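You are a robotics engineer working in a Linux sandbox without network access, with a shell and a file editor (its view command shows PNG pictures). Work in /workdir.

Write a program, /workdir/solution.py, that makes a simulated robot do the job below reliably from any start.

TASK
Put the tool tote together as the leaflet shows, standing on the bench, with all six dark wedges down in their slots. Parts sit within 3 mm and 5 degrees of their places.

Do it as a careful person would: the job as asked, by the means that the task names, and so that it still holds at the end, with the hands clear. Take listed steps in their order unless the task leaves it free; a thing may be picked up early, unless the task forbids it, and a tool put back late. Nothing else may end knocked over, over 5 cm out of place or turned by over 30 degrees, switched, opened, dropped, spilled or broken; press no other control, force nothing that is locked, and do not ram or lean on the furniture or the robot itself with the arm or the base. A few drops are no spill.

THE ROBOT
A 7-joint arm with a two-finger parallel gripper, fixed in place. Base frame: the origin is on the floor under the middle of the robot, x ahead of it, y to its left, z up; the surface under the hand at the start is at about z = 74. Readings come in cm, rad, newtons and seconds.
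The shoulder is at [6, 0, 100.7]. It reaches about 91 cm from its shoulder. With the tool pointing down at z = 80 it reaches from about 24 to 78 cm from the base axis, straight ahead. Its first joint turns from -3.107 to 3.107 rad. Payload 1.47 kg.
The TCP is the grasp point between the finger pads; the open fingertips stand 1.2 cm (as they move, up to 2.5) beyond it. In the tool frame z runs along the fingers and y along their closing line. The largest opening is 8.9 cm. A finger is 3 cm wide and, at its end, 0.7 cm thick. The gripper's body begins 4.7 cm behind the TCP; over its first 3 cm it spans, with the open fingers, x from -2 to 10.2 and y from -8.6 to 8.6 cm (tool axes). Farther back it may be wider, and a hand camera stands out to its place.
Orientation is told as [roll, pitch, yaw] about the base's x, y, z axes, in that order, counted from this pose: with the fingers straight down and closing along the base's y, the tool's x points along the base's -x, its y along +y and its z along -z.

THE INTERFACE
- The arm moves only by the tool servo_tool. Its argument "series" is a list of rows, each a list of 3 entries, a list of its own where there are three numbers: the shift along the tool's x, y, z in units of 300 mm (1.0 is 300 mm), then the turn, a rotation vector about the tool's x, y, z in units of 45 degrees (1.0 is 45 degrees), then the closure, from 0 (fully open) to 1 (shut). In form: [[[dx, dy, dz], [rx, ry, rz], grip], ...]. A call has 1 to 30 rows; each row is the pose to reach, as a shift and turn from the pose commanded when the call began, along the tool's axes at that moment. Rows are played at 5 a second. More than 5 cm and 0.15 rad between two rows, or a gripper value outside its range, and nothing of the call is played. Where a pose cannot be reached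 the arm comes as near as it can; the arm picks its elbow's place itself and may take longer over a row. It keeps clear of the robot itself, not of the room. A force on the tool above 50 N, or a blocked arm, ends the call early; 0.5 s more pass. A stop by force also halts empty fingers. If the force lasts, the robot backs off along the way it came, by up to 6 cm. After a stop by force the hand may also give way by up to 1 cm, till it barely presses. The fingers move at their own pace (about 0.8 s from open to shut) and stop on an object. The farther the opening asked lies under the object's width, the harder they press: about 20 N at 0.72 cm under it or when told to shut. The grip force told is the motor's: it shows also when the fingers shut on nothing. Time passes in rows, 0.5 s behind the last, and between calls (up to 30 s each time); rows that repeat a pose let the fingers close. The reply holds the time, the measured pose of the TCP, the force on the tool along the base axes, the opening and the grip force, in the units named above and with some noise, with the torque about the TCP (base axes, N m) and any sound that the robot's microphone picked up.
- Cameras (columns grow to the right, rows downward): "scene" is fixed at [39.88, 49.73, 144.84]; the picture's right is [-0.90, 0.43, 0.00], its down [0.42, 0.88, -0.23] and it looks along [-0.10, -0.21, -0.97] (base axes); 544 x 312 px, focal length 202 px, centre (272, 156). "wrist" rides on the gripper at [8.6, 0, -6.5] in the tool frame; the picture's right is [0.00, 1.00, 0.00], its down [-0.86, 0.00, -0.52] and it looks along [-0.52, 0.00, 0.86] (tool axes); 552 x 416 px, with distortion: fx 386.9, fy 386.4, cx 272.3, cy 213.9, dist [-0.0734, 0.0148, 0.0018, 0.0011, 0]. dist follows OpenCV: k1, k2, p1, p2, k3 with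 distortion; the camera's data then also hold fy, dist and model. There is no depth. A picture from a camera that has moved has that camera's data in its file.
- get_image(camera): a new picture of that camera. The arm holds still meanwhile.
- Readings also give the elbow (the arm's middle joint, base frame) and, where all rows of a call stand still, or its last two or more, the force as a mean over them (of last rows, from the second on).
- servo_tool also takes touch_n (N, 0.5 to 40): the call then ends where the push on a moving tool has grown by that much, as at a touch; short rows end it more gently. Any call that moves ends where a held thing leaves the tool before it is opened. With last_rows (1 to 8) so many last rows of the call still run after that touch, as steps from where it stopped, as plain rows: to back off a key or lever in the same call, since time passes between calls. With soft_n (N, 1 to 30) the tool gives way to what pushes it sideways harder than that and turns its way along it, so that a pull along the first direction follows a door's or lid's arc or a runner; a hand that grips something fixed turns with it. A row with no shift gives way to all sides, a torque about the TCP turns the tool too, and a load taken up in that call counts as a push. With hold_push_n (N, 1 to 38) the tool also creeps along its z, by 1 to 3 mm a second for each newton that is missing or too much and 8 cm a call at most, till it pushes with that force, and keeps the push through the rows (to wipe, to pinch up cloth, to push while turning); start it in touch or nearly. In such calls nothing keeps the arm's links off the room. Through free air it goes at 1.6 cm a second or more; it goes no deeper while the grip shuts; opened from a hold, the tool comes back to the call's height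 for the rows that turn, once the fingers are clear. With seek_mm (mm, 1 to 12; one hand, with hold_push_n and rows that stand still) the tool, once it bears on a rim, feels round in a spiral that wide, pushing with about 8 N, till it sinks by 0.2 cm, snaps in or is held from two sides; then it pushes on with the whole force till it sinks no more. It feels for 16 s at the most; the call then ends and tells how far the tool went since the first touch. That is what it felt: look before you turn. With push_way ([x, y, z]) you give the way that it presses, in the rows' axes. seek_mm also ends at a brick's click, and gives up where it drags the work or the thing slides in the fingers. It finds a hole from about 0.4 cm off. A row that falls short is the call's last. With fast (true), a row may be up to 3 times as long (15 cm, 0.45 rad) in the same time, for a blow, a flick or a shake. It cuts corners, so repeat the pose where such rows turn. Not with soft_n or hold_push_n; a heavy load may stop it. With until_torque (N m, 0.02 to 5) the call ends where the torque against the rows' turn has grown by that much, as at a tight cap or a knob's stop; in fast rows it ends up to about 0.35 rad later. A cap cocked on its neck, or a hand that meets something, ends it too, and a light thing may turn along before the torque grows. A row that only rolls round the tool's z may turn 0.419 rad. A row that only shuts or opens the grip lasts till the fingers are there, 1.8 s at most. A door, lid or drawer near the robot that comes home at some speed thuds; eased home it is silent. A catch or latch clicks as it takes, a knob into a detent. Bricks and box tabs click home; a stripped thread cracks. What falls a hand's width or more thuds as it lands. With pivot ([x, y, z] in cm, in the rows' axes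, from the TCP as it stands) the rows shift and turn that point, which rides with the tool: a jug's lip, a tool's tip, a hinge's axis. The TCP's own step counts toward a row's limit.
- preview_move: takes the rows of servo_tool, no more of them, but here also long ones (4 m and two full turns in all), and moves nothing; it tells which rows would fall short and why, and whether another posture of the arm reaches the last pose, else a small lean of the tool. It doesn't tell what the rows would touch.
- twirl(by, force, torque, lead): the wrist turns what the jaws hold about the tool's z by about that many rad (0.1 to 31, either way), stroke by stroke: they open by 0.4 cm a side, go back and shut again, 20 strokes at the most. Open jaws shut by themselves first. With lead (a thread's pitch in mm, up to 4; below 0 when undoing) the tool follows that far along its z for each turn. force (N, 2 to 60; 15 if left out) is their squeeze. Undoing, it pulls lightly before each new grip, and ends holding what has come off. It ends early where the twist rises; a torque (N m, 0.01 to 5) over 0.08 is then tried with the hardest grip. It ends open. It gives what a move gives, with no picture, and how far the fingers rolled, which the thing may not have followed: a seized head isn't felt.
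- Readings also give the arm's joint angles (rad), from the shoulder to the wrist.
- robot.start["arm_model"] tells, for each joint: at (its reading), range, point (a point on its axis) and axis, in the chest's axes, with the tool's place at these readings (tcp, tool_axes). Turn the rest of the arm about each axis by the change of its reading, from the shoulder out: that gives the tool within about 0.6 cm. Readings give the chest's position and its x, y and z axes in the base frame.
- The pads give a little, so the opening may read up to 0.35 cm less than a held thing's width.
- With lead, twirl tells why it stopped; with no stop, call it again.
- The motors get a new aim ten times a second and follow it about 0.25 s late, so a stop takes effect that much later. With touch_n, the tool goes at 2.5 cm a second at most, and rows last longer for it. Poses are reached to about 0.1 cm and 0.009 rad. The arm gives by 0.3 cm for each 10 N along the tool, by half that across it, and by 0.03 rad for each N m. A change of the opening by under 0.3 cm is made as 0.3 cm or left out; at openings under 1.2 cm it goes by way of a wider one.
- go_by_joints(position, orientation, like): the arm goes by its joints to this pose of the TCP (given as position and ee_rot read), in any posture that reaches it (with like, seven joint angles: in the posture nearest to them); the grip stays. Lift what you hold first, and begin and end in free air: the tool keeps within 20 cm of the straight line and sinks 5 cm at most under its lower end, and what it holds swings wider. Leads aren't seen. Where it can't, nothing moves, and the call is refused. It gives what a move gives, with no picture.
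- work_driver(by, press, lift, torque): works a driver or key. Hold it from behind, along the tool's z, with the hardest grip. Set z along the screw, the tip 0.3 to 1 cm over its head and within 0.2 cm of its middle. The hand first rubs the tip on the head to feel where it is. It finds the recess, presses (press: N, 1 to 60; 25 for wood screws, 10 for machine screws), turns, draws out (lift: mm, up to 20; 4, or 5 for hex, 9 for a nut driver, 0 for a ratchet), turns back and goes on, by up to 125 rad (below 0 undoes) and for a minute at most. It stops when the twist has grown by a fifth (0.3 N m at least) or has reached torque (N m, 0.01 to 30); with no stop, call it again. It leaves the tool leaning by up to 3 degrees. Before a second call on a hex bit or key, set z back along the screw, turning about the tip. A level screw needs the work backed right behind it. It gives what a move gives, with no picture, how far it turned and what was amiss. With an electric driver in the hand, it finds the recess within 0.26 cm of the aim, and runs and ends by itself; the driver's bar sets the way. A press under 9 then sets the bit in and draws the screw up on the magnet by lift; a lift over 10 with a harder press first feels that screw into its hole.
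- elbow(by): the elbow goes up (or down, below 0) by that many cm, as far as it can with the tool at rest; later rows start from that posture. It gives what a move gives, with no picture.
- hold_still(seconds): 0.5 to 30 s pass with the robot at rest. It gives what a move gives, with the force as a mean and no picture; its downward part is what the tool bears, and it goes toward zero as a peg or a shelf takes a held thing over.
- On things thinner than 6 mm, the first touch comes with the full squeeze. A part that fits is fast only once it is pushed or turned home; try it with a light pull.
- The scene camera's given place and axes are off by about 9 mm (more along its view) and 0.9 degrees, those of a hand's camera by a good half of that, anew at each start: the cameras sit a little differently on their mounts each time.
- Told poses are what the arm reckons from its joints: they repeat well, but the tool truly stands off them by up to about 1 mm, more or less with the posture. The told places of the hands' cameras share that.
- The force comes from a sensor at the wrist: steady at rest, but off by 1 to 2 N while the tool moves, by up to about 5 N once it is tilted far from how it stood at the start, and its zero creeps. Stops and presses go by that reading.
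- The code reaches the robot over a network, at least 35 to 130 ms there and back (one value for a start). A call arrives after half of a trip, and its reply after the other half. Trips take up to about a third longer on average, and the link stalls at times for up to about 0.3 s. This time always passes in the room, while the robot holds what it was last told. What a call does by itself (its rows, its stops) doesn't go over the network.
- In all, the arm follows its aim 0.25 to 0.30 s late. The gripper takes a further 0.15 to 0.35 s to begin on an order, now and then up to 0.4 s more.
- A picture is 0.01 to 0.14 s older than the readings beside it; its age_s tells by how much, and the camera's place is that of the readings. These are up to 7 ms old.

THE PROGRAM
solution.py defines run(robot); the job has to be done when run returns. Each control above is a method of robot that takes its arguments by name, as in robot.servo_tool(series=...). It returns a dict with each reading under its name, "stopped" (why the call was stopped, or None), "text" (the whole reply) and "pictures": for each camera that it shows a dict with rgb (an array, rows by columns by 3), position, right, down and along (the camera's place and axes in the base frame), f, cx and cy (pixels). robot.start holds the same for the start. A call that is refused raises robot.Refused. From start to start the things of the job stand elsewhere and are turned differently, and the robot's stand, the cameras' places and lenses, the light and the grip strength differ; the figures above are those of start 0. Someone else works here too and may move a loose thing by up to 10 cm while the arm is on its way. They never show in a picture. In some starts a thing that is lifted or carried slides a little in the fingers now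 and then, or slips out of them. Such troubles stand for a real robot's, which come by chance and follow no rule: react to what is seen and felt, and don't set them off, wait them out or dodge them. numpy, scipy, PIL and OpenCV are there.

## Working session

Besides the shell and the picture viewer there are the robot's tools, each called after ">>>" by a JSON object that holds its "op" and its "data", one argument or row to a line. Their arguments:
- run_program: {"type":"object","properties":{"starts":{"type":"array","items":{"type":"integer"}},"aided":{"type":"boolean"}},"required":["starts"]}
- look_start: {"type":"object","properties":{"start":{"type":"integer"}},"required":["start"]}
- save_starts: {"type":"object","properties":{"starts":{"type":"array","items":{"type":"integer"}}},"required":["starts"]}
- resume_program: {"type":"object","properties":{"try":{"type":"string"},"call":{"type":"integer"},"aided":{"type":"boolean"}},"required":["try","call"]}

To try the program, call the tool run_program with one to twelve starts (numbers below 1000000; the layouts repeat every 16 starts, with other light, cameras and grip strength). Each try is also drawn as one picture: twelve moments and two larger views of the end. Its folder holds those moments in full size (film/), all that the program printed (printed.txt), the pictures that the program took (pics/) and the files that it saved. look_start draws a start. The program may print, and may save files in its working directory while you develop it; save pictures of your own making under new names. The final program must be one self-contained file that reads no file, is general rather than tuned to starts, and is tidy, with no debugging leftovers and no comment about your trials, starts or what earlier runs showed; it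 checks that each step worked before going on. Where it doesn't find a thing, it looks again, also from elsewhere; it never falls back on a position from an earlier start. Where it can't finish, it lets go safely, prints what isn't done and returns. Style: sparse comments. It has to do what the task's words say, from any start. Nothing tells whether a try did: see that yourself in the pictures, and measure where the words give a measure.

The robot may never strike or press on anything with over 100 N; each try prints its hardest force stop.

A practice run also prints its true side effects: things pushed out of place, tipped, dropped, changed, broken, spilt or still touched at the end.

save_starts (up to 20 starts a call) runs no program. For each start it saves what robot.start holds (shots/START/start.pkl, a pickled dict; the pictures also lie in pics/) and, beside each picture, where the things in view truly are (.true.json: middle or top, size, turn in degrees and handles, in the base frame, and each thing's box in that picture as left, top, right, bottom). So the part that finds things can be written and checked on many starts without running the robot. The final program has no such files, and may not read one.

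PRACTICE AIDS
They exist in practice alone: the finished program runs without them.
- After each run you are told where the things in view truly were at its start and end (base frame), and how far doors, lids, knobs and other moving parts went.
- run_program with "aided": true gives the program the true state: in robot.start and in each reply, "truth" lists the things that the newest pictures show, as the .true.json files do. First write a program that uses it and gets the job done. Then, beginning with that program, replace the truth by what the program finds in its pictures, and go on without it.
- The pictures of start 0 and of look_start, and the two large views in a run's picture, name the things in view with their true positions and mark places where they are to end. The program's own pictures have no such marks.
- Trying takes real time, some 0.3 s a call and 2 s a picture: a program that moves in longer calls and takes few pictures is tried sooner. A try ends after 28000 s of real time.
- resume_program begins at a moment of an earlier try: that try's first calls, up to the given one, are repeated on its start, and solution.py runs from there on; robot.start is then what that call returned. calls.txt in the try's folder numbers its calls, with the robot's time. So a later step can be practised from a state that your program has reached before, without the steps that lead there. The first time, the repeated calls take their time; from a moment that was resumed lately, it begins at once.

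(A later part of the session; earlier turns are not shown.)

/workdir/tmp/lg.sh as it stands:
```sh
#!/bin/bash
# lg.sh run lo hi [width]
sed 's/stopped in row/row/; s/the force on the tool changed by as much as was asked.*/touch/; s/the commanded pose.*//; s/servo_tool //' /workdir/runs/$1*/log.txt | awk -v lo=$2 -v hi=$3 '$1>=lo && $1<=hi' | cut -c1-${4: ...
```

>>> {"op": "run_program", "data": {
  "starts": [256,257,258,259,260,261,262,263,264,265,266,267]
}}

```text
start 256: the program ran to its end; ended at 1408 s after 742 calls; force stops 0; side effects: none; picture: runs/030_start256/film.png
truly, at the start (base frame, cm): tote bottom middle [51.6, 35.4, 76.0], turned -54.0 degrees; tote end middle [37.3, 60.6, 82.2], turned -43.0 degrees; tote end middle [72.5, 29.3, 82.2], turned 135.0 degrees; grooved side middle [30.4, 65.2, 76.7], turned 42.0 degrees; grooved side middle [68.6, 17.5, 76.7], turned 48.0 degrees; tote divider middle [53.5, 48.0, 76.0], turned 138.0 degrees; tote divider middle [74.7, 8.4, 76.0], turned -147.0 degrees; handle bar middle [42.4, 28.4, 74.8], turned -50.0 degrees; tusk wedge middle [40.2, 53.1, 76.1], turned -76.0 degrees; tusk wedge middle [23.3, 46.3, 76.1], turned 10.0 degrees; tusk wedge middle [25.9, 43.2, 76.1], turned -35.0 degrees; tusk wedge middle [54.0, 15.2, 76.1], turned 167.0 degrees; tusk wedge middle [30.5, 46.4, 76.1], turned -154.0 degrees; tusk wedge middle [57.3, 9.5, 76.1], turned 5.0 degrees; key stand middle [36.2, 26.3, 75.4], turned -45.0 degrees
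truly, at the end (base frame, cm): tote bottom middle [51.7, 35.4, 76.0], turned -55.0 degrees; tote end middle [45.4, 44.2, 82.2], turned -55.0 degrees; tote end middle [57.9, 26.6, 82.2], turned 126.0 degrees; grooved side middle [47.1, 32.1, 79.3], turned -55.0 degrees; grooved side middle [56.3, 38.6, 79.3], turned 125.0 degrees; tote divider middle [49.8, 38.1, 80.0], turned -145.0 degrees; tote divider middle [53.6, 32.5, 80.0], turned -145.0 degrees; handle bar middle [51.6, 35.4, 88.2], turned 125.0 degrees; tusk wedge middle [46.8, 46.7, 77.9], turned -55.0 degrees; tusk wedge middle [42.6, 43.8, 77.9], turned -55.0 degrees; tusk wedge middle [44.6, 45.2, 88.9], turned 125.0 degrees; leaflet middle [64.6, 62.5, 87.3], turned -51.0 degrees; key stand middle [36.2, 26.3, 75.4], turned -45.0 degrees
Trying again: things have moved.
The tote is assembled.
seated 13 cpu 176

start 257: the program ran to its end; ended at 1080 s after 636 calls; force stops 0; side effects: none; picture: runs/030_start257/film.png
truly, at the start (base frame, cm): tote bottom middle [55.5, 32.8, 76.0], turned -56.0 degrees; tote end middle [44.4, 55.4, 82.2], turned -46.0 degrees; tote end middle [78.9, 22.1, 82.2], turned 137.0 degrees; grooved side middle [38.9, 56.9, 76.7], turned 41.0 degrees; grooved side middle [76.1, 8.9, 76.7], turned 42.0 degrees; tote divider middle [32.5, 57.8, 76.0], turned 39.0 degrees; tote divider middle [85.7, 5.3, 76.0], turned 48.0 degrees; handle bar middle [72.9, 23.8, 74.8], turned -136.0 degrees; tusk wedge middle [66.1, 46.4, 76.1], turned 43.0 degrees; tusk wedge middle [33.5, 42.6, 76.1], turned -71.0 degrees; tusk wedge middle [53.1, 50.2, 76.1], turned 44.0 degrees; tusk wedge middle [29.6, 33.5, 76.1], turned -119.0 degrees; tusk wedge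 middle [67.6, 12.7, 76.1], turned 130.0 degrees; tusk wedge middle [65.6, 38.5, 76.1], turned -12.0 degrees; key stand middle [46.8, 22.8, 75.4], turned -45.0 degrees
truly, at the end (base frame, cm): 
Trying again: the wedge slipped out.
Trying again: the wedge slipped out.
Not in place: end, wedge, wedge, wedge, wedge, side, side, divider, divider, handle bar, wedge, wedge
seated 1 cpu 131

start 258: the program ran to its end; ended at 2567 s after 1200 calls; force stops 0; side effects: none; picture: runs/030_start258/film.png
truly, at the start (base frame, cm): tote bottom middle [45.7, 49.3, 76.0], turned 129.0 degrees; tote end middle [31.7, 62.6, 82.2], turned -58.0 degrees; tote end middle [65.7, 28.5, 82.2], turned 149.0 degrees; grooved side middle [24.5, 70.9, 76.7], turned 46.0 degrees; grooved side middle [72.3, 22.2, 76.7], turned 60.0 degrees; tote divider middle [17.0, 49.8, 76.0], turned 161.0 degrees; tote divider middle [78.3, 4.9, 76.0], turned -125.0 degrees; handle bar middle [41.5, 34.1, 74.8], turned -31.0 degrees; tusk wedge middle [25.3, 64.6, 76.1], turned 127.0 degrees; tusk wedge middle [29.2, 47.3, 76.1], turned -89.0 degrees; tusk wedge middle [57.5, 33.2, 76.1], turned -151.0 degrees; tusk wedge middle [25.1, 54.5, 76.1], turned 25.0 degrees; tusk wedge middle [64.2, 39.0, 76.1], turned -61.0 degrees; tusk wedge middle [54.6, 16.5, 76.1], turned -71.0 degrees; key stand middle [32.7, 29.8, 75.4], turned -45.0 degrees; leaflet middle [70.5, 60.1, 87.3], turned -51.0 degrees
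truly, at the end (base frame, cm): tote bottom middle [46.5, 47.7, 76.0], turned 141.0 degrees; tote end middle [38.1, 54.5, 82.2], turned -39.0 degrees; tote end middle [54.9, 41.0, 82.2], turned 141.0 degrees; grooved side middle [43.0, 43.3, 79.3], turned -39.0 degrees; grooved side middle [50.1, 52.0, 79.3], turned 141.0 degrees; tote divider middle [43.9, 49.8, 80.0], turned -129.0 degrees; tote divider middle [49.2, 45.6, 80.0], turned -129.0 degrees; handle bar middle [46.5, 47.7, 88.2], turned -39.0 degrees; tusk wedge middle [38.7, 57.3, 77.9], turned 141.0 degrees; tusk wedge middle [37.0, 55.3, 88.9], turned -39.0 degrees; leaflet middle [70.5, 60.1, 87.3], turned -51.0 degrees; key stand middle [32.7, 29.8, 75.4], turned -45.0 degrees
Trying again: the wedge slipped out.
Trying again: the wedge slipped out.
Trying again: the wedge slipped out.
Trying again: things have moved.
Trying again: the wedge slipped out.
The tote is assembled.
seated 13 cpu 290

start 259: the program ran to its end; ended at 1467 s after 789 calls; force stops 0; side effects: none; picture: runs/030_start259/film.png
truly, at the start (base frame, cm): tote bottom middle [51.1, 37.4, 76.0], turned 141.0 degrees; tote end middle [33.2, 58.0, 82.2], turned -35.0 degrees; tote end middle [67.0, 22.7, 82.2], turned 121.0 degrees; grooved side middle [24.2, 63.6, 76.7], turned 40.0 degrees; grooved side middle [75.0, 18.4, 76.7], turned 62.0 degrees; tote divider middle [9.9, 45.3, 76.0], turned 137.0 degrees; tote divider middle [47.0, 27.3, 76.0], turned -42.0 degrees; handle bar middle [37.8, 25.2, 74.8], turned -46.0 degrees; tusk wedge middle [39.3, 51.6, 76.1], turned 106.0 degrees; tusk wedge middle [54.1, 12.5, 76.1], turned -50.0 degrees; tusk wedge middle [29.6, 40.3, 76.1],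 turned -92.0 degrees; tusk wedge middle [36.4, 48.2, 76.1], turned 16.0 degrees; tusk wedge middle [31.0, 45.6, 76.1], turned 69.0 degrees; tusk wedge middle [47.2, 8.9, 76.1], turned -70.0 degrees; key stand middle [32.7, 22.8, 75.4], turned -45.0 degrees
truly, at the end (base frame, cm): tote bottom middle [50.6, 37.7, 76.0], turned 141.0 degrees; tote end middle [42.2, 44.5, 82.2], turned -39.0 degrees; tote end middle [59.0, 30.8, 82.2], turned 141.0 degrees; grooved side middle [47.2, 33.2, 79.3], turned -39.0 degrees; grooved side middle [54.2, 41.9, 79.3], turned 141.0 degrees; tote divider middle [48.0, 39.7, 80.0], turned 51.0 degrees; tote divider middle [53.3, 35.4, 80.0], turned -129.0 degrees; handle bar middle [50.6, 37.7, 88.2], turned -39.0 degrees; tusk wedge middle [41.2, 45.3, 88.9], turned 141.0 degrees; tusk wedge middle [42.8, 47.3, 77.9], turned -39.0 degrees; tusk wedge middle [39.6, 43.4, 77.9], turned -39.0 degrees; leaflet middle [62.9, 55.1, 87.3], turned -44.0 degrees; key stand middle [32.7, 22.8, 75.4], turned -45.0 degrees
Trying again: the fingers met something.
The tote is assembled.
seated 13 cpu 182

start 260: the program ran to its end; ended at 1490 s after 820 calls; force stops 0; side effects: none; picture: runs/030_start260/film.png
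truly, at the start (base frame, cm): tote bottom middle [43.8, 39.4, 76.0], turned -65.0 degrees; tote end middle [30.3, 53.0, 82.2], turned -47.0 degrees; tote end middle [67.0, 20.7, 82.2], turned 131.0 degrees; grooved side middle [25.3, 57.3, 76.7], turned 58.0 degrees; grooved side middle [74.0, 17.6, 76.7], turned 43.0 degrees; tote divider middle [9.0, 47.8, 76.0], turned 63.0 degrees; tote divider middle [55.0, 10.8, 76.0], turned -137.0 degrees; handle bar middle [28.1, 29.2, 74.8], turned 141.0 degrees; tusk wedge middle [13.1, 32.5, 76.1], turned 177.0 degrees; tusk wedge middle [17.6, 44.2, 76.1], turned 76.0 degrees; tusk wedge middle [30.7, 34.4, 76.1], turned 61.0 degrees; tusk wedge middle [35.6, 29.7, 76.1], turned 93.0 degrees; tusk wedge middle [45.8, 19.4, 76.1], turned -152.0 degrees; tusk wedge middle [47.8, 0.9, 76.1], turned -156.0 degrees; key stand middle [29.1, 19.2, 75.4], turned -45.0 degrees
truly, at the end (base frame, cm): tote bottom middle [42.8, 37.3, 76.0], turned -65.0 degrees; tote end middle [38.2, 47.1, 82.2], turned -65.0 degrees; tote end middle [47.3, 27.5, 82.2], turned 114.0 degrees; grooved side middle [47.8, 39.8, 79.3], turned 115.0 degrees; grooved side middle [37.6, 35.0, 79.3], turned -65.0 degrees; tote divider middle [41.3, 40.5, 80.0], turned 25.0 degrees; tote divider middle [44.2, 34.3, 80.0], turned -155.0 degrees; handle bar middle [42.8, 37.2, 88.2], turned 115.0 degrees; tusk wedge middle [37.8, 48.3, 88.9], turned 115.0 degrees; tusk wedge middle [35.4, 47.3, 77.9], turned 115.0 degrees; tusk wedge middle [40.1, 49.4, 77.9], turned -65.0 degrees; tusk wedge middle [47.8, 26.3, 88.9], turned 114.0 degrees; leaflet middle [61.1, 57.5, 87.3], turned -38.0 degrees; key stand middle [29.1, 19.2, 75.4], turned -45.0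 degrees
The tote is assembled.
seated 13 cpu 203

start 261: the program ran to its end; ended at 1459 s after 815 calls; force stops 0; side effects: none; picture: runs/030_start261/film.png
truly, at the start (base frame, cm): tote bottom middle [46.0, 29.0, 76.0], turned -45.0 degrees; tote end middle [31.3, 47.1, 82.2], turned -57.0 degrees; tote end middle [62.0, 17.2, 82.2], turned 143.0 degrees; grooved side middle [22.0, 49.2, 76.7], turned 48.0 degrees; grooved side middle [74.8, 16.2, 76.7], turned 44.0 degrees; tote divider middle [17.9, 52.4, 76.0], turned 59.0 degrees; tote divider middle [63.0, -4.2, 76.0], turned 30.0 degrees; handle bar middle [37.3, 18.5, 74.8], turned -47.0 degrees; tusk wedge middle [31.0, 38.0, 76.1], turned 1.0 degrees; tusk wedge middle [45.9, 39.3, 76.1], turned 51.0 degrees; tusk wedge middle [58.4, 34.9, 76.1], turned 145.0 degrees; tusk wedge middle [15.4, 37.5, 76.1], turned 146.0 degrees; tusk wedge middle [45.9, 17.2, 76.1], turned 92.0 degrees; tusk wedge middle [54.2, 1.4, 76.1], turned -127.0 degrees; key stand middle [32.7, 15.7, 75.4], turned -45.0 degrees
truly, at the end (base frame, cm): tote bottom middle [45.9, 28.9, 76.0], turned -46.0 degrees; tote end middle [38.3, 36.6, 82.2], turned -45.0 degrees; tote end middle [53.4, 21.1, 82.2], turned 133.0 degrees; grooved side middle [41.8, 24.9, 79.3], turned -46.0 degrees; grooved side middle [50.0, 32.7, 79.2], turned 134.0 degrees; tote divider middle [43.6, 31.2, 80.0], turned 43.0 degrees; tote divider middle [48.3, 26.3, 80.0], turned 43.0 degrees; handle bar middle [45.9, 28.8, 88.2], turned -46.0 degrees; tusk wedge middle [39.3, 39.4, 77.9], turned -45.0 degrees; tusk wedge middle [37.5, 37.5, 88.9], turned 135.0 degrees; leaflet middle [63.3, 54.5, 87.3],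 turned -44.0 degrees; key stand middle [32.7, 15.7, 75.4], turned -45.0 degrees
The tote is assembled.
seated 13 cpu 172

start 262: the program ran to its end; ended at 1471 s after 810 calls; force stops 0; side effects: none; picture: runs/030_start262/film.png
truly, at the start (base frame, cm): tote bottom middle [47.2, 5.7, 76.0], turned -91.0 degrees; tote end middle [55.4, 27.7, 82.2], turned -77.0 degrees; tote end middle [56.8, -15.5, 82.2], turned 96.0 degrees; grooved side middle [49.3, 35.7, 76.7], turned 1.0 degrees; grooved side middle [38.9, -29.5, 76.7], turned -9.0 degrees; tote divider middle [56.3, 3.4, 76.0], turned 82.0 degrees; tote divider middle [71.4, -31.3, 76.0], turned 35.0 degrees; handle bar middle [36.8, -0.7, 74.8], turned -90.0 degrees; tusk wedge middle [31.8, 33.1, 76.1], turned 127.0 degrees; tusk wedge middle [24.6, -2.7, 76.1], turned 43.0 degrees; tusk wedge middle [58.7, 12.5, 76.1], turned -35.0 degrees; tusk wedge middle [39.1, 24.6, 76.1], turned 142.0 degrees; tusk wedge middle [32.4, 27.1, 76.1], turned 64.0 degrees; tusk wedge middle [41.0, -15.1, 76.1], turned 135.0 degrees; key stand middle [29.2, 3.0, 75.4], turned -90.0 degrees
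truly, at the end (base frame, cm): tote bottom middle [46.7, 5.6, 76.0], turned -91.0 degrees; tote end middle [47.0, 16.4, 82.2], turned -91.0 degrees; tote end middle [46.4, -5.3, 82.2], turned 89.0 degrees; grooved side middle [52.3, 5.3, 79.3], turned 89.0 degrees; grooved side middle [41.1, 5.6, 79.3], turned -91.0 degrees; tote divider middle [46.6, 2.0, 80.0], turned -1.0 degrees; tote divider middle [46.8, 8.8, 80.0], turned -1.0 degrees; handle bar middle [46.7, 5.5, 88.2], turned 89.0 degrees; tusk wedge middle [47.0, 17.6, 88.9], turned 89.0 degrees; tusk wedge middle [46.3, -6.6, 88.9], turned 89.0 degrees; tusk wedge middle [49.0, -6.6, 77.9], turned 89.0 degrees; tusk wedge middle [43.9, -6.5, 77.9], turned 89.0 degrees; leaflet middle [74.4, 13.3, 87.3], turned -91.0 degrees; key stand middle [29.2, 3.0, 75.4], turned -90.0 degrees
The tote is assembled.
seated 13 cpu 164

start 263: the program ran to its end; ended at 1499 s after 828 calls; force stops 0; side effects: none; picture: runs/030_start263/film.png
truly, at the start (base frame, cm): tote bottom middle [49.3, 42.3, 76.0], turned -49.0 degrees; tote end middle [24.8, 57.6, 82.2], turned -38.0 degrees; tote end middle [70.0, 31.8, 82.2], turned 139.0 degrees; grooved side middle [28.4, 69.8, 76.7], turned 44.0 degrees; grooved side middle [74.2, 26.5, 76.7], turned 57.0 degrees; tote divider middle [35.4, 43.4, 76.0], turned -40.0 degrees; tote divider middle [60.2, 17.7, 76.0], turned -69.0 degrees; handle bar middle [32.9, 31.8, 74.8], turned -46.0 degrees; tusk wedge middle [26.6, 44.2, 76.1], turned -58.0 degrees; tusk wedge middle [19.6, 44.8, 76.1], turned 128.0 degrees; tusk wedge middle [9.8, 57.5, 76.1], turned -118.0 degrees; tusk wedge middle [46.9, 30.6, 76.1], turned 16.0 degrees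; tusk wedge middle [40.2, 33.4, 76.1], turned -48.0 degrees; tusk wedge middle [49.8, 15.6, 76.1], turned 12.0 degrees; key stand middle [29.1, 26.3, 75.4], turned -45.0 degrees
truly, at the end (base frame, cm): tote bottom middle [49.2, 42.3, 76.0], turned -49.0 degrees; tote end middle [42.1, 50.4, 82.2], turned -49.0 degrees; tote end middle [56.4, 34.1, 82.2], turned 131.0 degrees; grooved side middle [45.0, 38.6, 79.3], turned -49.0 degrees; grooved side middle [53.4, 46.0, 79.3], turned 131.0 degrees; tote divider middle [47.0, 44.9, 80.0], turned 41.0 degrees; tote divider middle [51.5, 39.8, 80.0], turned -139.0 degrees; handle bar middle [49.2, 42.3, 88.2], turned -49.0 degrees; tusk wedge middle [39.3, 49.7, 77.9], turned -49.0 degrees; tusk wedge middle [43.2, 53.1, 77.9], turned 131.0 degrees; tusk wedge middle [41.2, 51.4, 88.9], turned -49.0 degrees; tusk wedge middle [57.2, 33.2, 88.9], turned -49.0 degrees; leaflet middle [60.5, 58.3, 87.3], turned -45.0 degrees; key stand middle [29.1, 26.3, 75.4], turned -45.0 degrees
The tote is assembled.
seated 13 cpu 178

start 264: the program ran to its end; ended at 1443 s after 801 calls; force stops 0; side effects: none; picture: runs/030_start264/film.png
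truly, at the start (base frame, cm): tote bottom middle [51.7, 41.2, 76.0], turned 110.0 degrees; tote end middle [36.0, 53.1, 82.2], turned -47.0 degrees; tote end middle [72.7, 21.8, 82.2], turned 135.0 degrees; grooved side middle [33.9, 59.7, 76.7], turned 49.0 degrees; grooved side middle [72.3, 13.2, 76.7], turned 43.0 degrees; tote divider middle [28.3, 61.6, 76.0], turned -154.0 degrees; tote divider middle [70.6, 0.0, 76.0], turned -88.0 degrees; handle bar middle [46.4, 24.8, 74.8], turned -50.0 degrees; tusk wedge middle [55.1, 9.4, 76.1], turned -169.0 degrees; tusk wedge middle [61.8, 12.3, 76.1], turned -22.0 degrees; tusk wedge middle [30.8, 41.4, 76.1], turned -43.0 degrees; tusk wedge middle [60.4, 19.1, 76.1], turned -146.0 degrees; tusk wedge middle [57.4, 3.9, 76.1], turned -135.0 degrees; key stand middle [39.7, 22.8, 75.4], turned -45.0 degrees
truly, at the end (base frame, cm): tote bottom middle [51.6, 41.0, 76.0], turned 127.0 degrees; tote end middle [45.1, 49.7, 82.2], turned -53.0 degrees; tote end middle [58.1, 32.3, 82.2], turned 127.0 degrees; grooved side middle [56.1, 44.4, 79.3], turned 127.0 degrees; grooved side middle [47.1, 37.6, 79.3], turned -53.0 degrees; tote divider middle [49.6, 43.7, 80.0], turned -143.0 degrees; tote divider middle [53.6, 38.3, 80.0], turned -143.0 degrees; handle bar middle [51.6, 41.0, 88.2], turned 127.0 degrees; tusk wedge middle [42.3, 49.2, 77.9], turned -53.0 degrees; tusk wedge middle [46.5, 52.3, 77.9], turned -53.0 degrees; tusk wedge middle [44.4, 50.8, 88.9], turned 127.0 degrees; leaflet middle [77.5, 49.4, 87.3], turned -40.0 degrees; key stand middle [39.7, 22.8, 75.4], turned -45.0 degrees
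The tote is assembled.
seated 13 cpu 190

start 265: the program ran to its end; ended at 1410 s after 771 calls; force stops 0; side effects: none; picture: runs/030_start265/film.png
truly, at the start (base frame, cm): tote bottom middle [53.1, -9.2, 76.0], turned 117.0 degrees; tote end middle [51.0, 15.3, 82.2], turned -89.0 degrees; tote end middle [51.0, -30.4, 82.2], turned 108.0 degrees; grooved side middle [38.1, 23.0, 76.7], turned -4.0 degrees; grooved side middle [54.0, -39.4, 76.7], turned -1.0 degrees; tote divider middle [47.5, 9.4, 76.0], turned 14.0 degrees; tote divider middle [50.8, -43.9, 76.0], turned 16.0 degrees; handle bar middle [38.6, -20.0, 74.8], turned -91.0 degrees; tusk wedge middle [32.8, 15.0, 76.1], turned -46.0 degrees; tusk wedge middle [39.1, 9.6, 76.1], turned 137.0 degrees; tusk wedge middle [28.5, -35.9, 76.1], turned 124.0 degrees; tusk wedge middle [34.1, -18.4, 76.1], turned -144.0 degrees; tusk wedge middle [34.3, 10.5, 76.1], turned 82.0 degrees; tusk wedge middle [35.5, -44.8, 76.1], turned -35.0 degrees; key stand middle [29.2, -7.0, 75.4], turned -90.0 degrees
truly, at the end (base frame, cm): tote bottom middle [53.2, -8.4, 76.0], turned 105.0 degrees; tote end middle [50.5, 2.0, 82.2], turned -75.0 degrees; tote end middle [56.0, -18.8, 82.2], turned 106.0 degrees; grooved side middle [47.8, -9.9, 79.3], turned -75.0 degrees; grooved side middle [58.7, -7.0, 79.3], turned 105.0 degrees; tote divider middle [52.4, -5.2, 80.0], turned 15.0 degrees; tote divider middle [54.1, -11.8, 80.0], turned 15.0 degrees; handle bar middle [53.2, -8.5, 88.2], turned 105.0 degrees; tusk wedge middle [50.1, 3.2, 88.9], turned 105.0 degrees; tusk wedge middle [56.4, -20.2, 88.9], turned -75.0 degrees; leaflet middle [77.9, -10.4, 87.3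], turned -91.0 degrees; key stand middle [29.2, -7.0, 75.4], turned -90.0 degrees
The tote is assembled.
seated 13 cpu 166

start 266: the program ran to its end; ended at 3030 s after 1313 calls; force stops 0; side effects: none; picture: runs/030_start266/film.png
truly, at the start (base frame, cm): tote bottom middle [39.9, 39.6, 76.0], turned -37.0 degrees; tote end middle [27.4, 57.5, 82.2], turned -15.0 degrees; tote end middle [59.8, 31.9, 82.2], turned 143.0 degrees; grooved side middle [28.2, 71.8, 76.7], turned 33.0 degrees; grooved side middle [57.4, 16.5, 76.7], turned 34.0 degrees; tote divider middle [13.6, 60.6, 76.0], turned -28.0 degrees; tote divider middle [83.4, 26.7, 76.0], turned 77.0 degrees; handle bar middle [29.5, 35.5, 74.8], turned -45.0 degrees; tusk wedge middle [37.9, 61.5, 76.1], turned 36.0 degrees; tusk wedge middle [9.5, 50.1, 76.1], turned 171.0 degrees; tusk wedge middle [41.0, 11.7, 76.1], turned 127.0 degrees; tusk wedge middle [54.3, 42.1, 76.1], turned -14.0 degrees; tusk wedge middle [38.7, 15.5, 76.1], turned -136.0 degrees; tusk wedge middle [9.1, 44.3, 76.1], turned 109.0 degrees; key stand middle [25.6, 29.9, 75.4], turned -45.0 degrees; leaflet middle [59.7, 62.0, 87.3], turned -40.0 degrees
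truly, at the end (base frame, cm): tote bottom middle [39.8, 39.5, 76.0], turned -38.0 degrees; tote end middle [31.3, 46.2, 82.2], turned -37.0 degrees; tote end middle [48.3, 32.9, 82.2], turned 143.0 degrees; grooved side middle [43.1, 44.1, 79.3], turned 142.0 degrees; grooved side middle [36.4, 35.1, 79.3], turned -38.0 degrees; tote divider middle [11.1, 45.4, 79.3], turned 135.0 degrees; tote divider middle [42.4, 37.5, 80.0], turned -127.0 degrees; handle bar middle [49.9, 50.1, 74.8], turned -45.0 degrees; tusk wedge middle [31.8, 49.0, 77.9], turned -37.0 degrees; tusk wedge middle [41.0, 11.7, 76.1], turned 127.0 degrees; tusk wedge middle [63.5, 12.6, 76.1], turned -45.0 degrees; key stand middle [25.6, 29.9, 75.4], turned -45.0 degrees
Trying again: the end slipped out.
Trying again: the side has slid in the fingers.
Trying again: no divider can be brought to its place.
Trying again: no divider can be brought to its place.
Trying again: no divider can be brought to its place.
Trying again: no divider can be brought to its place.
Trying again: no divider can be brought to its place.
Trying again: no divider can be brought to its place.
Trying again: no divider can be brought to its place.
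Trying again: no divider can be brought to its place.
Trying again: no divider can be brought to its place.
Trying again: things have moved.
seated 9 cpu 322

start 267: the program ran to its end; ended at 2061 s after 1065 calls; force stops 0; side effects: none; picture: runs/030_start267/film.png
truly, at the start (base frame, cm): tote bottom middle [41.5, 33.1, 76.0], turned -48.0 degrees; tote end middle [32.5, 58.5, 82.2], turned -51.0 degrees; tote end middle [58.9, 22.2, 82.2], turned 121.0 degrees; grooved side middle [27.2, 61.8, 76.7], turned 44.0 degrees; grooved side middle [66.1, 15.3, 76.7], turned 56.0 degrees; tote divider middle [16.8, 41.3, 76.0], turned 2.0 degrees; tote divider middle [79.0, 8.4, 76.0], turned 115.0 degrees; handle bar middle [34.3, 24.9, 74.8], turned -43.0 degrees; tusk wedge middle [25.8, 16.3, 76.1], turned 106.0 degrees; tusk wedge middle [45.9, 49.2, 76.1], turned 161.0 degrees; tusk wedge middle [47.8, 12.0, 76.1], turned 39.0 degrees; tusk wedge middle [42.2, 45.1, 76.1], turned -154.0 degrees; tusk wedge middle [50.9, 7.7, 76.1], turned -90.0 degrees; tusk wedge middle [21.8, 20.3, 76.1], turned 82.0 degrees; key stand middle [29.1, 19.2, 75.4], turned -45.0 degrees
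truly, at the end (base frame, cm): tote bottom middle [41.4, 33.1, 76.0], turned -46.0 degrees; tote end middle [33.8, 40.9, 82.2], turned -45.0 degrees; tote end middle [48.9, 25.4, 82.2], turned 134.0 degrees; grooved side middle [37.4, 29.2, 79.3], turned -46.0 degrees; grooved side middle [45.5, 36.9, 79.3], turned 134.0 degrees; tote divider middle [39.1, 35.5, 80.0], turned 44.0 degrees; tote divider middle [43.8, 30.6, 80.0], turned -136.0 degrees; handle bar middle [41.4, 33.1, 88.2], turned 134.0 degrees; tusk wedge middle [49.9, 24.5, 88.9], turned 134.0 degrees; tusk wedge middle [32.9, 41.8, 88.9], turned 135.0 degrees; key stand middle [29.1, 19.2, 75.4], turned -45.0 degrees; leaflet middle [60.9, 58.4, 87.3], turned -46.0 degrees
Trying again: the end has slid in the fingers.
Trying again: the wedge slipped out.
Trying again: the side slipped out.
Trying again: the side has slid in the fingers.
Trying again: the side has slid in the fingers.
Trying again: the divider has slid in the fingers.
Trying again: the handle bar slipped out.
The tote is assembled.
seated 13 cpu 256
```

```bash
cd /workdir; bash tmp/lg.sh 030_start257 0 2000 170 | grep -v "look\|creep\|route\|opening\|cand" | head -120
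```

```text
  26 survey 16 level 73.92 cam [0.55, 0.27, -0.54]
  26 == next end done 0 clock 55.6 cpu 27
  26 take end [78.9, 22.1, 82.1] G [0.0, 0.25, 15.52] tilt 0.26 w 1.4 goal [65.0, 0.5, 73.9]
  33 set_down
  48 == next end done 0 clock 128.8 cpu 49
  48 take wedge [65.6, 38.5, 76.0] G [-0.6, 0.0, 4.35] tilt 0.0 w 2.4 goal [26.0, 41.0, 73.9]
  55 set_down
  70 == next end done 0 clock 178.8 cpu 55
  70 take wedge [66.2, 46.5, 76.0] G [-0.74, 0.0, 4.26] tilt 0.13 w 2.4 goal [24.5, 48.5, 73.9]
  78 set_down
  79   ! row 5: the held thing left the tool; 
  81 TROUBLE the wedge slipped out
  81 == next end done 0 clock 202.3 cpu 56
  81 find wedge [64.8, 45.8, 76.0]
  94   found [64.5, 45.1, 74.5] up [-1.0, 0.0, 0.0]
  94 take wedge [53.1, 50.2, 76.0] G [0.6, 0.0, 4.35] tilt 0.0 w 2.4 goal [24.5, 48.5, 73.9]
 102 set_down
 106   ! row 3: the held thing left the tool; 
 108 TROUBLE the wedge slipped out
 108 == next end done 0 clock 274.9 cpu 62
 108 find wedge [24.5, 48.5, 76.0]
 118   found [20.2, 44.4, 76.0] up [0.0, 0.0, -1.0]
 118 take end [44.4, 55.4, 82.1] G [0.0, 0.0, 15.55] tilt 0.0 w 1.4 goal 0.0
 130 align 4.0 0
 164 advance 0.3
 181 check True False [-0.09, 0.04, 0.0] [-0.0, 0.0, 0.0]
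 181 == next end done 1 clock 395.6 cpu 68
 181 take handle bar [72.9, 23.7, 74.7] G [-7.5, 0.0, 2.6] tilt 0.0 w 2.4 goal [74.0, 27.5, 73.9]
 187 set_down
 202 == next end done 1 clock 433.3 cpu 71
 202 take handle bar [74.1, 27.6, 74.7] G [-6.0, 0.0, 2.6] tilt 0.0 w 2.4 goal [74.0, 27.5, 73.9]
 207 set_down
 220 == next end done 1 clock 459.5 cpu 74
 220 take handle bar [74.0, 27.6, 74.7] G [-6.0, 0.0, 2.6] tilt 0.0 w 2.4 goal [74.0, 27.5, 73.9]
 225 set_down
 239 == next end done 1 clock 486.8 cpu 77
 239 take handle bar [74.0, 27.6, 74.7] G [-6.0, 0.0, 2.6] tilt 0.0 w 2.4 goal [74.0, 27.5, 73.9]
 244 set_down
 257 == next end done 1 clock 512.3 cpu 80
 257 take handle bar [74.0, 27.6, 74.7] G [-6.0, 0.0, 2.6] tilt 0.0 w 2.4 goal [74.0, 27.5, 73.9]
 262 set_down
 276 == next end done 1 clock 539.3 cpu 83
 276 take handle bar [74.0, 27.5, 74.7] G [-6.0, 0.0, 2.6] tilt 0.0 w 2.4 goal [74.0, 27.5, 73.9]
 281 set_down
 294 == next end done 1 clock 564.9 cpu 86
 294 take handle bar [74.0, 27.5, 74.7] G [-6.0, 0.0, 2.6] tilt 0.0 w 2.4 goal [74.0, 27.5, 73.9]
 299 set_down
 312 == next end done 1 clock 590.8 cpu 88
 312 take handle bar [74.0, 27.6, 74.7] G [-6.0, 0.0, 2.6] tilt 0.0 w 2.4 goal [74.0, 27.5, 73.9]
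 317 set_down
 330 == next end done 1 clock 616.6 cpu 91
 330 take handle bar [74.0, 27.6, 74.7] G [-6.0, 0.0, 2.6] tilt 0.0 w 2.4 goal [74.0, 27.5, 73.9]
 335 set_down
 349 == next end done 1 clock 643.5 cpu 94
 349 take handle bar [74.0, 27.6, 74.7] G [-6.0, 0.0, 2.6] tilt 0.0 w 2.4 goal [74.0, 27.5, 73.9]
 354 set_down
 368 == next end done 1 clock 670.3 cpu 96
 368 take handle bar [74.0, 27.6, 74.7] G [-6.0, 0.0, 2.6] tilt 0.0 w 2.4 goal [74.0, 27.5, 73.9]
 373 set_down
 386 == next end done 1 clock 695.8 cpu 99
 386 take handle bar [74.0, 27.5, 74.7] G [-6.0, 0.0, 2.6] tilt 0.0 w 2.4 goal [74.0, 27.5, 73.9]
 391 set_down
 405 == next end done 1 clock 722.3 cpu 101
 405 take handle bar [74.0, 27.6, 74.7] G [-6.0, 0.0, 2.6] tilt 0.0 w 2.4 goal [74.0, 27.5, 73.9]
 410 set_down
 424 == next end done 1 clock 749.0 cpu 103
 424 take handle bar [74.0, 27.6, 74.7] G [-6.0, 0.0, 2.6] tilt 0.0 w 2.4 goal [74.0, 27.5, 73.9]
 429 set_down
 443 == next end done 1 clock 775.8 cpu 106
 443 take handle bar [74.0, 27.5, 74.7] G [-6.0, 0.0, 2.6] tilt 0.0 w 2.4 goal [74.0, 27.5, 73.9]
 448 set_down
 461 == next end done 1 clock 801.5 cpu 109
 461 take handle bar [74.0, 27.7, 74.7] G [-6.0, 0.0, 2.6] tilt 0.0 w 2.4 goal [74.0, 27.5, 73.9]
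 466 set_down
 479 == next end done 1 clock 827.0 cpu 111
 479 take handle bar [74.0, 27.6, 74.7] G [-6.0, 0.0, 2.6] tilt 0.0 w 2.4 goal [74.0, 27.5, 73.9]
 484 set_down
 497 == next end done 1 clock 852.6 cpu 114
 497 take handle bar [74.1, 27.4, 74.7] G [-6.0, 0.0, 2.6] tilt 0.0 w 2.4 goal [74.0, 27.5, 73.9]
 504 set_down
 517 == next end done 1 clock 885.7 cpu 116
 517 take handle bar [74.0, 27.5, 74.7] G [-6.0, 0.0, 2.6] tilt 0.0 w 2.4 goal [74.0, 27.5, 73.9]
 524 set_down
 538 == next end done 1 clock 921.1 cpu 118
 538 take handle bar [74.1, 27.4, 74.7] G [-6.0, 0.0, 2.6] tilt 0.0 w 2.4 goal [74.0, 27.5, 73.9]
 545 set_down
 559 == next end done 1 clock 956.1 cpu 121
 559 take handle bar [74.0, 27.5, 74.7] G [-6.0, 0.0, 2.6] tilt 0.0 w 2.4 goal [74.0, 27.5, 73.9]
 566 set_down
 579 == next end done 1 clock 989.8 cpu 123
 579 take handle bar [74.1, 27.5, 74.7] G [-6.0, 0.0, 2.6] tilt 0.0 w 2.4 goal [74.0, 27.5, 73.9]
 584 set_down
 597 == next end done 1 clock 1015.4 cpu 126
 597 take handle bar [74.0, 27.5, 74.7] G [-6.0, 0.0, 2.6] tilt 0.0 w 2.4 goal [74.0, 27.5, 73.9]
 602 set_down
 616 == next end done 1 clock 1042.2 cpu 128
 616 take handle bar [74.1, 27.5, 74.7] G [-6.0, 0.0, 2.6] tilt 0.0 w 2.4 goal [74.0, 27.5, 73.9]
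 621 set_down
```

```bash
cd /workdir; grep -n "== next divider" runs/030_start266/log.txt | head -3; bash tmp/lg.sh 030_start266 700 2000 190 | grep -v "creep\|route\|opening\|cand" | awk '/== next divider/{f=1} f' | head -110
```

```text
231: 552 == next divider done 8 clock 1094.7 cpu 155
241: 572 == next divider done 8 clock 1137.8 cpu 159
264: 620 == next divider done 9 clock 1208.4 cpu 164
 742 == next divider done 9 clock 1523.3 cpu 184
 807 TROUBLE no divider can be brought to its place
 807 == next divider done 9 clock 1696.5 cpu 202
 872 TROUBLE no divider can be brought to its place
 872 inspect
 890   inspected 10
 890 == next divider done 9 clock 1911.4 cpu 222
 957 TROUBLE no divider can be brought to its place
 957 == next divider done 9 clock 2088.3 cpu 242
1018 TROUBLE no divider can be brought to its place
1018 == next divider done 9 clock 2248.3 cpu 253
1076 TROUBLE no divider can be brought to its place
1076 inspect
1093   inspected 10
1093 == next divider done 9 clock 2441.7 cpu 264
1158 TROUBLE no divider can be brought to its place
1158 == next divider done 9 clock 2615.5 cpu 282
1223 TROUBLE no divider can be brought to its place
1223 == next divider done 9 clock 2788.9 cpu 300
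1284 take divider [12.6, 58.7, 74.5] G [-3.74, 2.29, 2.0] tilt 0.52 w 4.0 goal [12.4, 46.9, 79.2]
1289 look  tote 0.00/0 [39.8, 39.55, 73.89]  
1292 look held 0.63/127 d[0.04, -0.02, 0.03] r[-0.002, -0.001, 0.003] tote 0.00/0 [39.8, 39.55, 73.89]  
1292 set_down
1297 look held 0.67/143 d[-0.0, -0.01, 0.06] r[-0.0, 0.008, 0.001] tote 0.00/0 [39.8, 39.55, 73.89]  
1308 look  tote 0.00/0 [39.8, 39.55, 73.89]  
1308 == next divider done 9 clock 3010.0 cpu 317
1308 take divider [11.0, 45.5, 79.2] G [-1.45, 0.0, -0.05] tilt 0.79 w 1.2 goal [17.0, 56.0, 77.9]
1313 look  tote 0.00/0 [39.8, 39.55, 73.89]  
1313 TROUBLE things have moved
```

```bash
cd /workdir; bash tmp/lg.sh 030_start266 0 760 190 | grep -v "creep\|route\|opening\|look \|align\|check True\|advance\|set_down" | head -70
```

```text
  72 survey 15 level 73.89 cam [-0.45, -0.32, 1.34]
  72 == next end done 0 clock 230.8 cpu 77
  72 take handle bar [29.5, 35.5, 74.7] G [-0.0, 0.0, 2.6] tilt 0.0 w 2.4 goal [50.0, 50.0, 73.9]
  95 == next end done 0 clock 286.2 cpu 88
  95 take wedge [54.3, 42.1, 76.0] G [-0.6, 0.0, 4.35] tilt 0.0 w 2.4 goal [63.5, 12.5, 73.9]
 117 == next end done 0 clock 334.7 cpu 94
 117 take wedge [38.7, 15.5, 76.0] G [0.0, 0.0, 4.35] tilt 0.0 w 1.2 goal [44.0, 18.5, 73.9]
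 139 == next end done 0 clock 373.6 cpu 95
 139 take end [59.8, 31.9, 82.1] G [0.0, 0.0, 16.65] tilt 0.0 w 1.4 goal 0.0
 185 == next end done 1 clock 446.7 cpu 103
 185 take end [27.5, 57.5, 82.1] G [0.0, 0.0, 16.65] tilt 0.0 w 1.4 goal 0.0
 193   ! row 7: the held thing left the tool; 
 195 TROUBLE the end slipped out
 195 == next end done 1 clock 466.3 cpu 104
 195 find end [25.5, 52.5, 82.1]
 204   cand [(0.83, 583, [26.3, 53.6, 82.1], [-0.0, 0.0, 1.0]), (0.83, 583, [26.3, 53.6, 82.1], [-0.0, 0.0, 1.0]), (0.17, 565, [20.4, 57.7, 82.1], [0.0, -0.0, 1.0])] cpu 111
 204   found [26.3, 53.6, 82.1] up [-0.0, 0.0, 1.0]
 204 take end [26.3, 53.6, 82.1] G [0.0, 0.0, 16.65] tilt 0.0 w 1.4 goal 0.0
 259 == next wedge done 2 clock 576.9 cpu 117
 259 take wedge [44.0, 18.4, 76.0] G [1.66, 0.0, 4.77] tilt 0.26 w 2.4 goal 0.7
 294 == next wedge done 3 clock 631.5 cpu 121
 294 take wedge [9.5, 50.2, 76.0] G [1.66, 0.0, 4.77] tilt 0.26 w 2.4 goal 0.7
 325 == next wedge done 4 clock 687.4 cpu 123
 325 take wedge [37.9, 61.4, 76.0] G [1.66, 0.0, 4.77] tilt 0.26 w 2.4 goal 0.7
 357 == next wedge done 5 clock 742.2 cpu 128
 357 take wedge [9.3, 44.2, 76.0] G [1.66, 0.0, 4.77] tilt 0.26 w 2.4 goal 0.7
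 389 == next side done 6 clock 806.0 cpu 134
 389 take side [57.4, 16.5, 76.5] G [-1.3, 0.0, 4.85] tilt 0.0 w 1.2 goal 0.0
 399 withdraw
 400 TROUBLE the side has slid in the fingers
 404   ! row 8: the held thing left the tool; 
 406 TROUBLE the side slipped out
 406 == next side done 6 clock 848.7 cpu 137
 406 find side [50.6, 12.8, 77.2]
 414   cand [(0.89, 348, [50.0, 12.5, 76.6], [0.0, 0.0, 1.0]), (0.89, 357, [50.0, 12.5, 76.6], [0.0, 0.0, 1.0]), (0.89, 357, [50.0, 12.5, 76.6], [0.0, 0.0, 1.0])] cpu 139
 414   found [50.0, 12.5, 76.6] up [0.0, 0.0, 1.0]
 414 take side [50.0, 12.5, 76.6] G [-1.3, 0.0, 4.85] tilt 0.0 w 1.2 goal 0.0
 459 pass_ledge
 474 == next side done 7 clock 964.6 cpu 143
 474 take side [28.3, 71.9, 76.6] G [-0.47, 0.0, 3.24] tilt 0.26 w 1.2 goal [24.5, 56.0, 73.9]
 496 == next side done 7 clock 1005.7 cpu 146
 496 take side [24.5, 56.0, 76.6] G [-1.3, 0.0, 4.85] tilt 0.0 w 1.2 goal 0.0
 537 pass_ledge
 552 == next divider done 8 clock 1094.7 cpu 155
 552 take divider [83.4, 26.7, 75.9] G [-0.47, 0.0, 4.34] tilt 0.47 w 1.2 goal [59.0, 27.5, 73.9]
 572 == next divider done 8 clock 1137.8 cpu 159
 572 take divider [59.0, 27.5, 75.9] G [-0.0, 0.0, 2.85] tilt 0.0 w 1.2 goal 0.0
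 620 == next divider done 9 clock 1208.4 cpu 164
 679 TROUBLE no divider can be brought to its place
 679 == next divider done 9 clock 1359.4 cpu 173
 742 TROUBLE no divider can be brought to its place
 742 == next divider done 9 clock 1523.3 cpu 184
```

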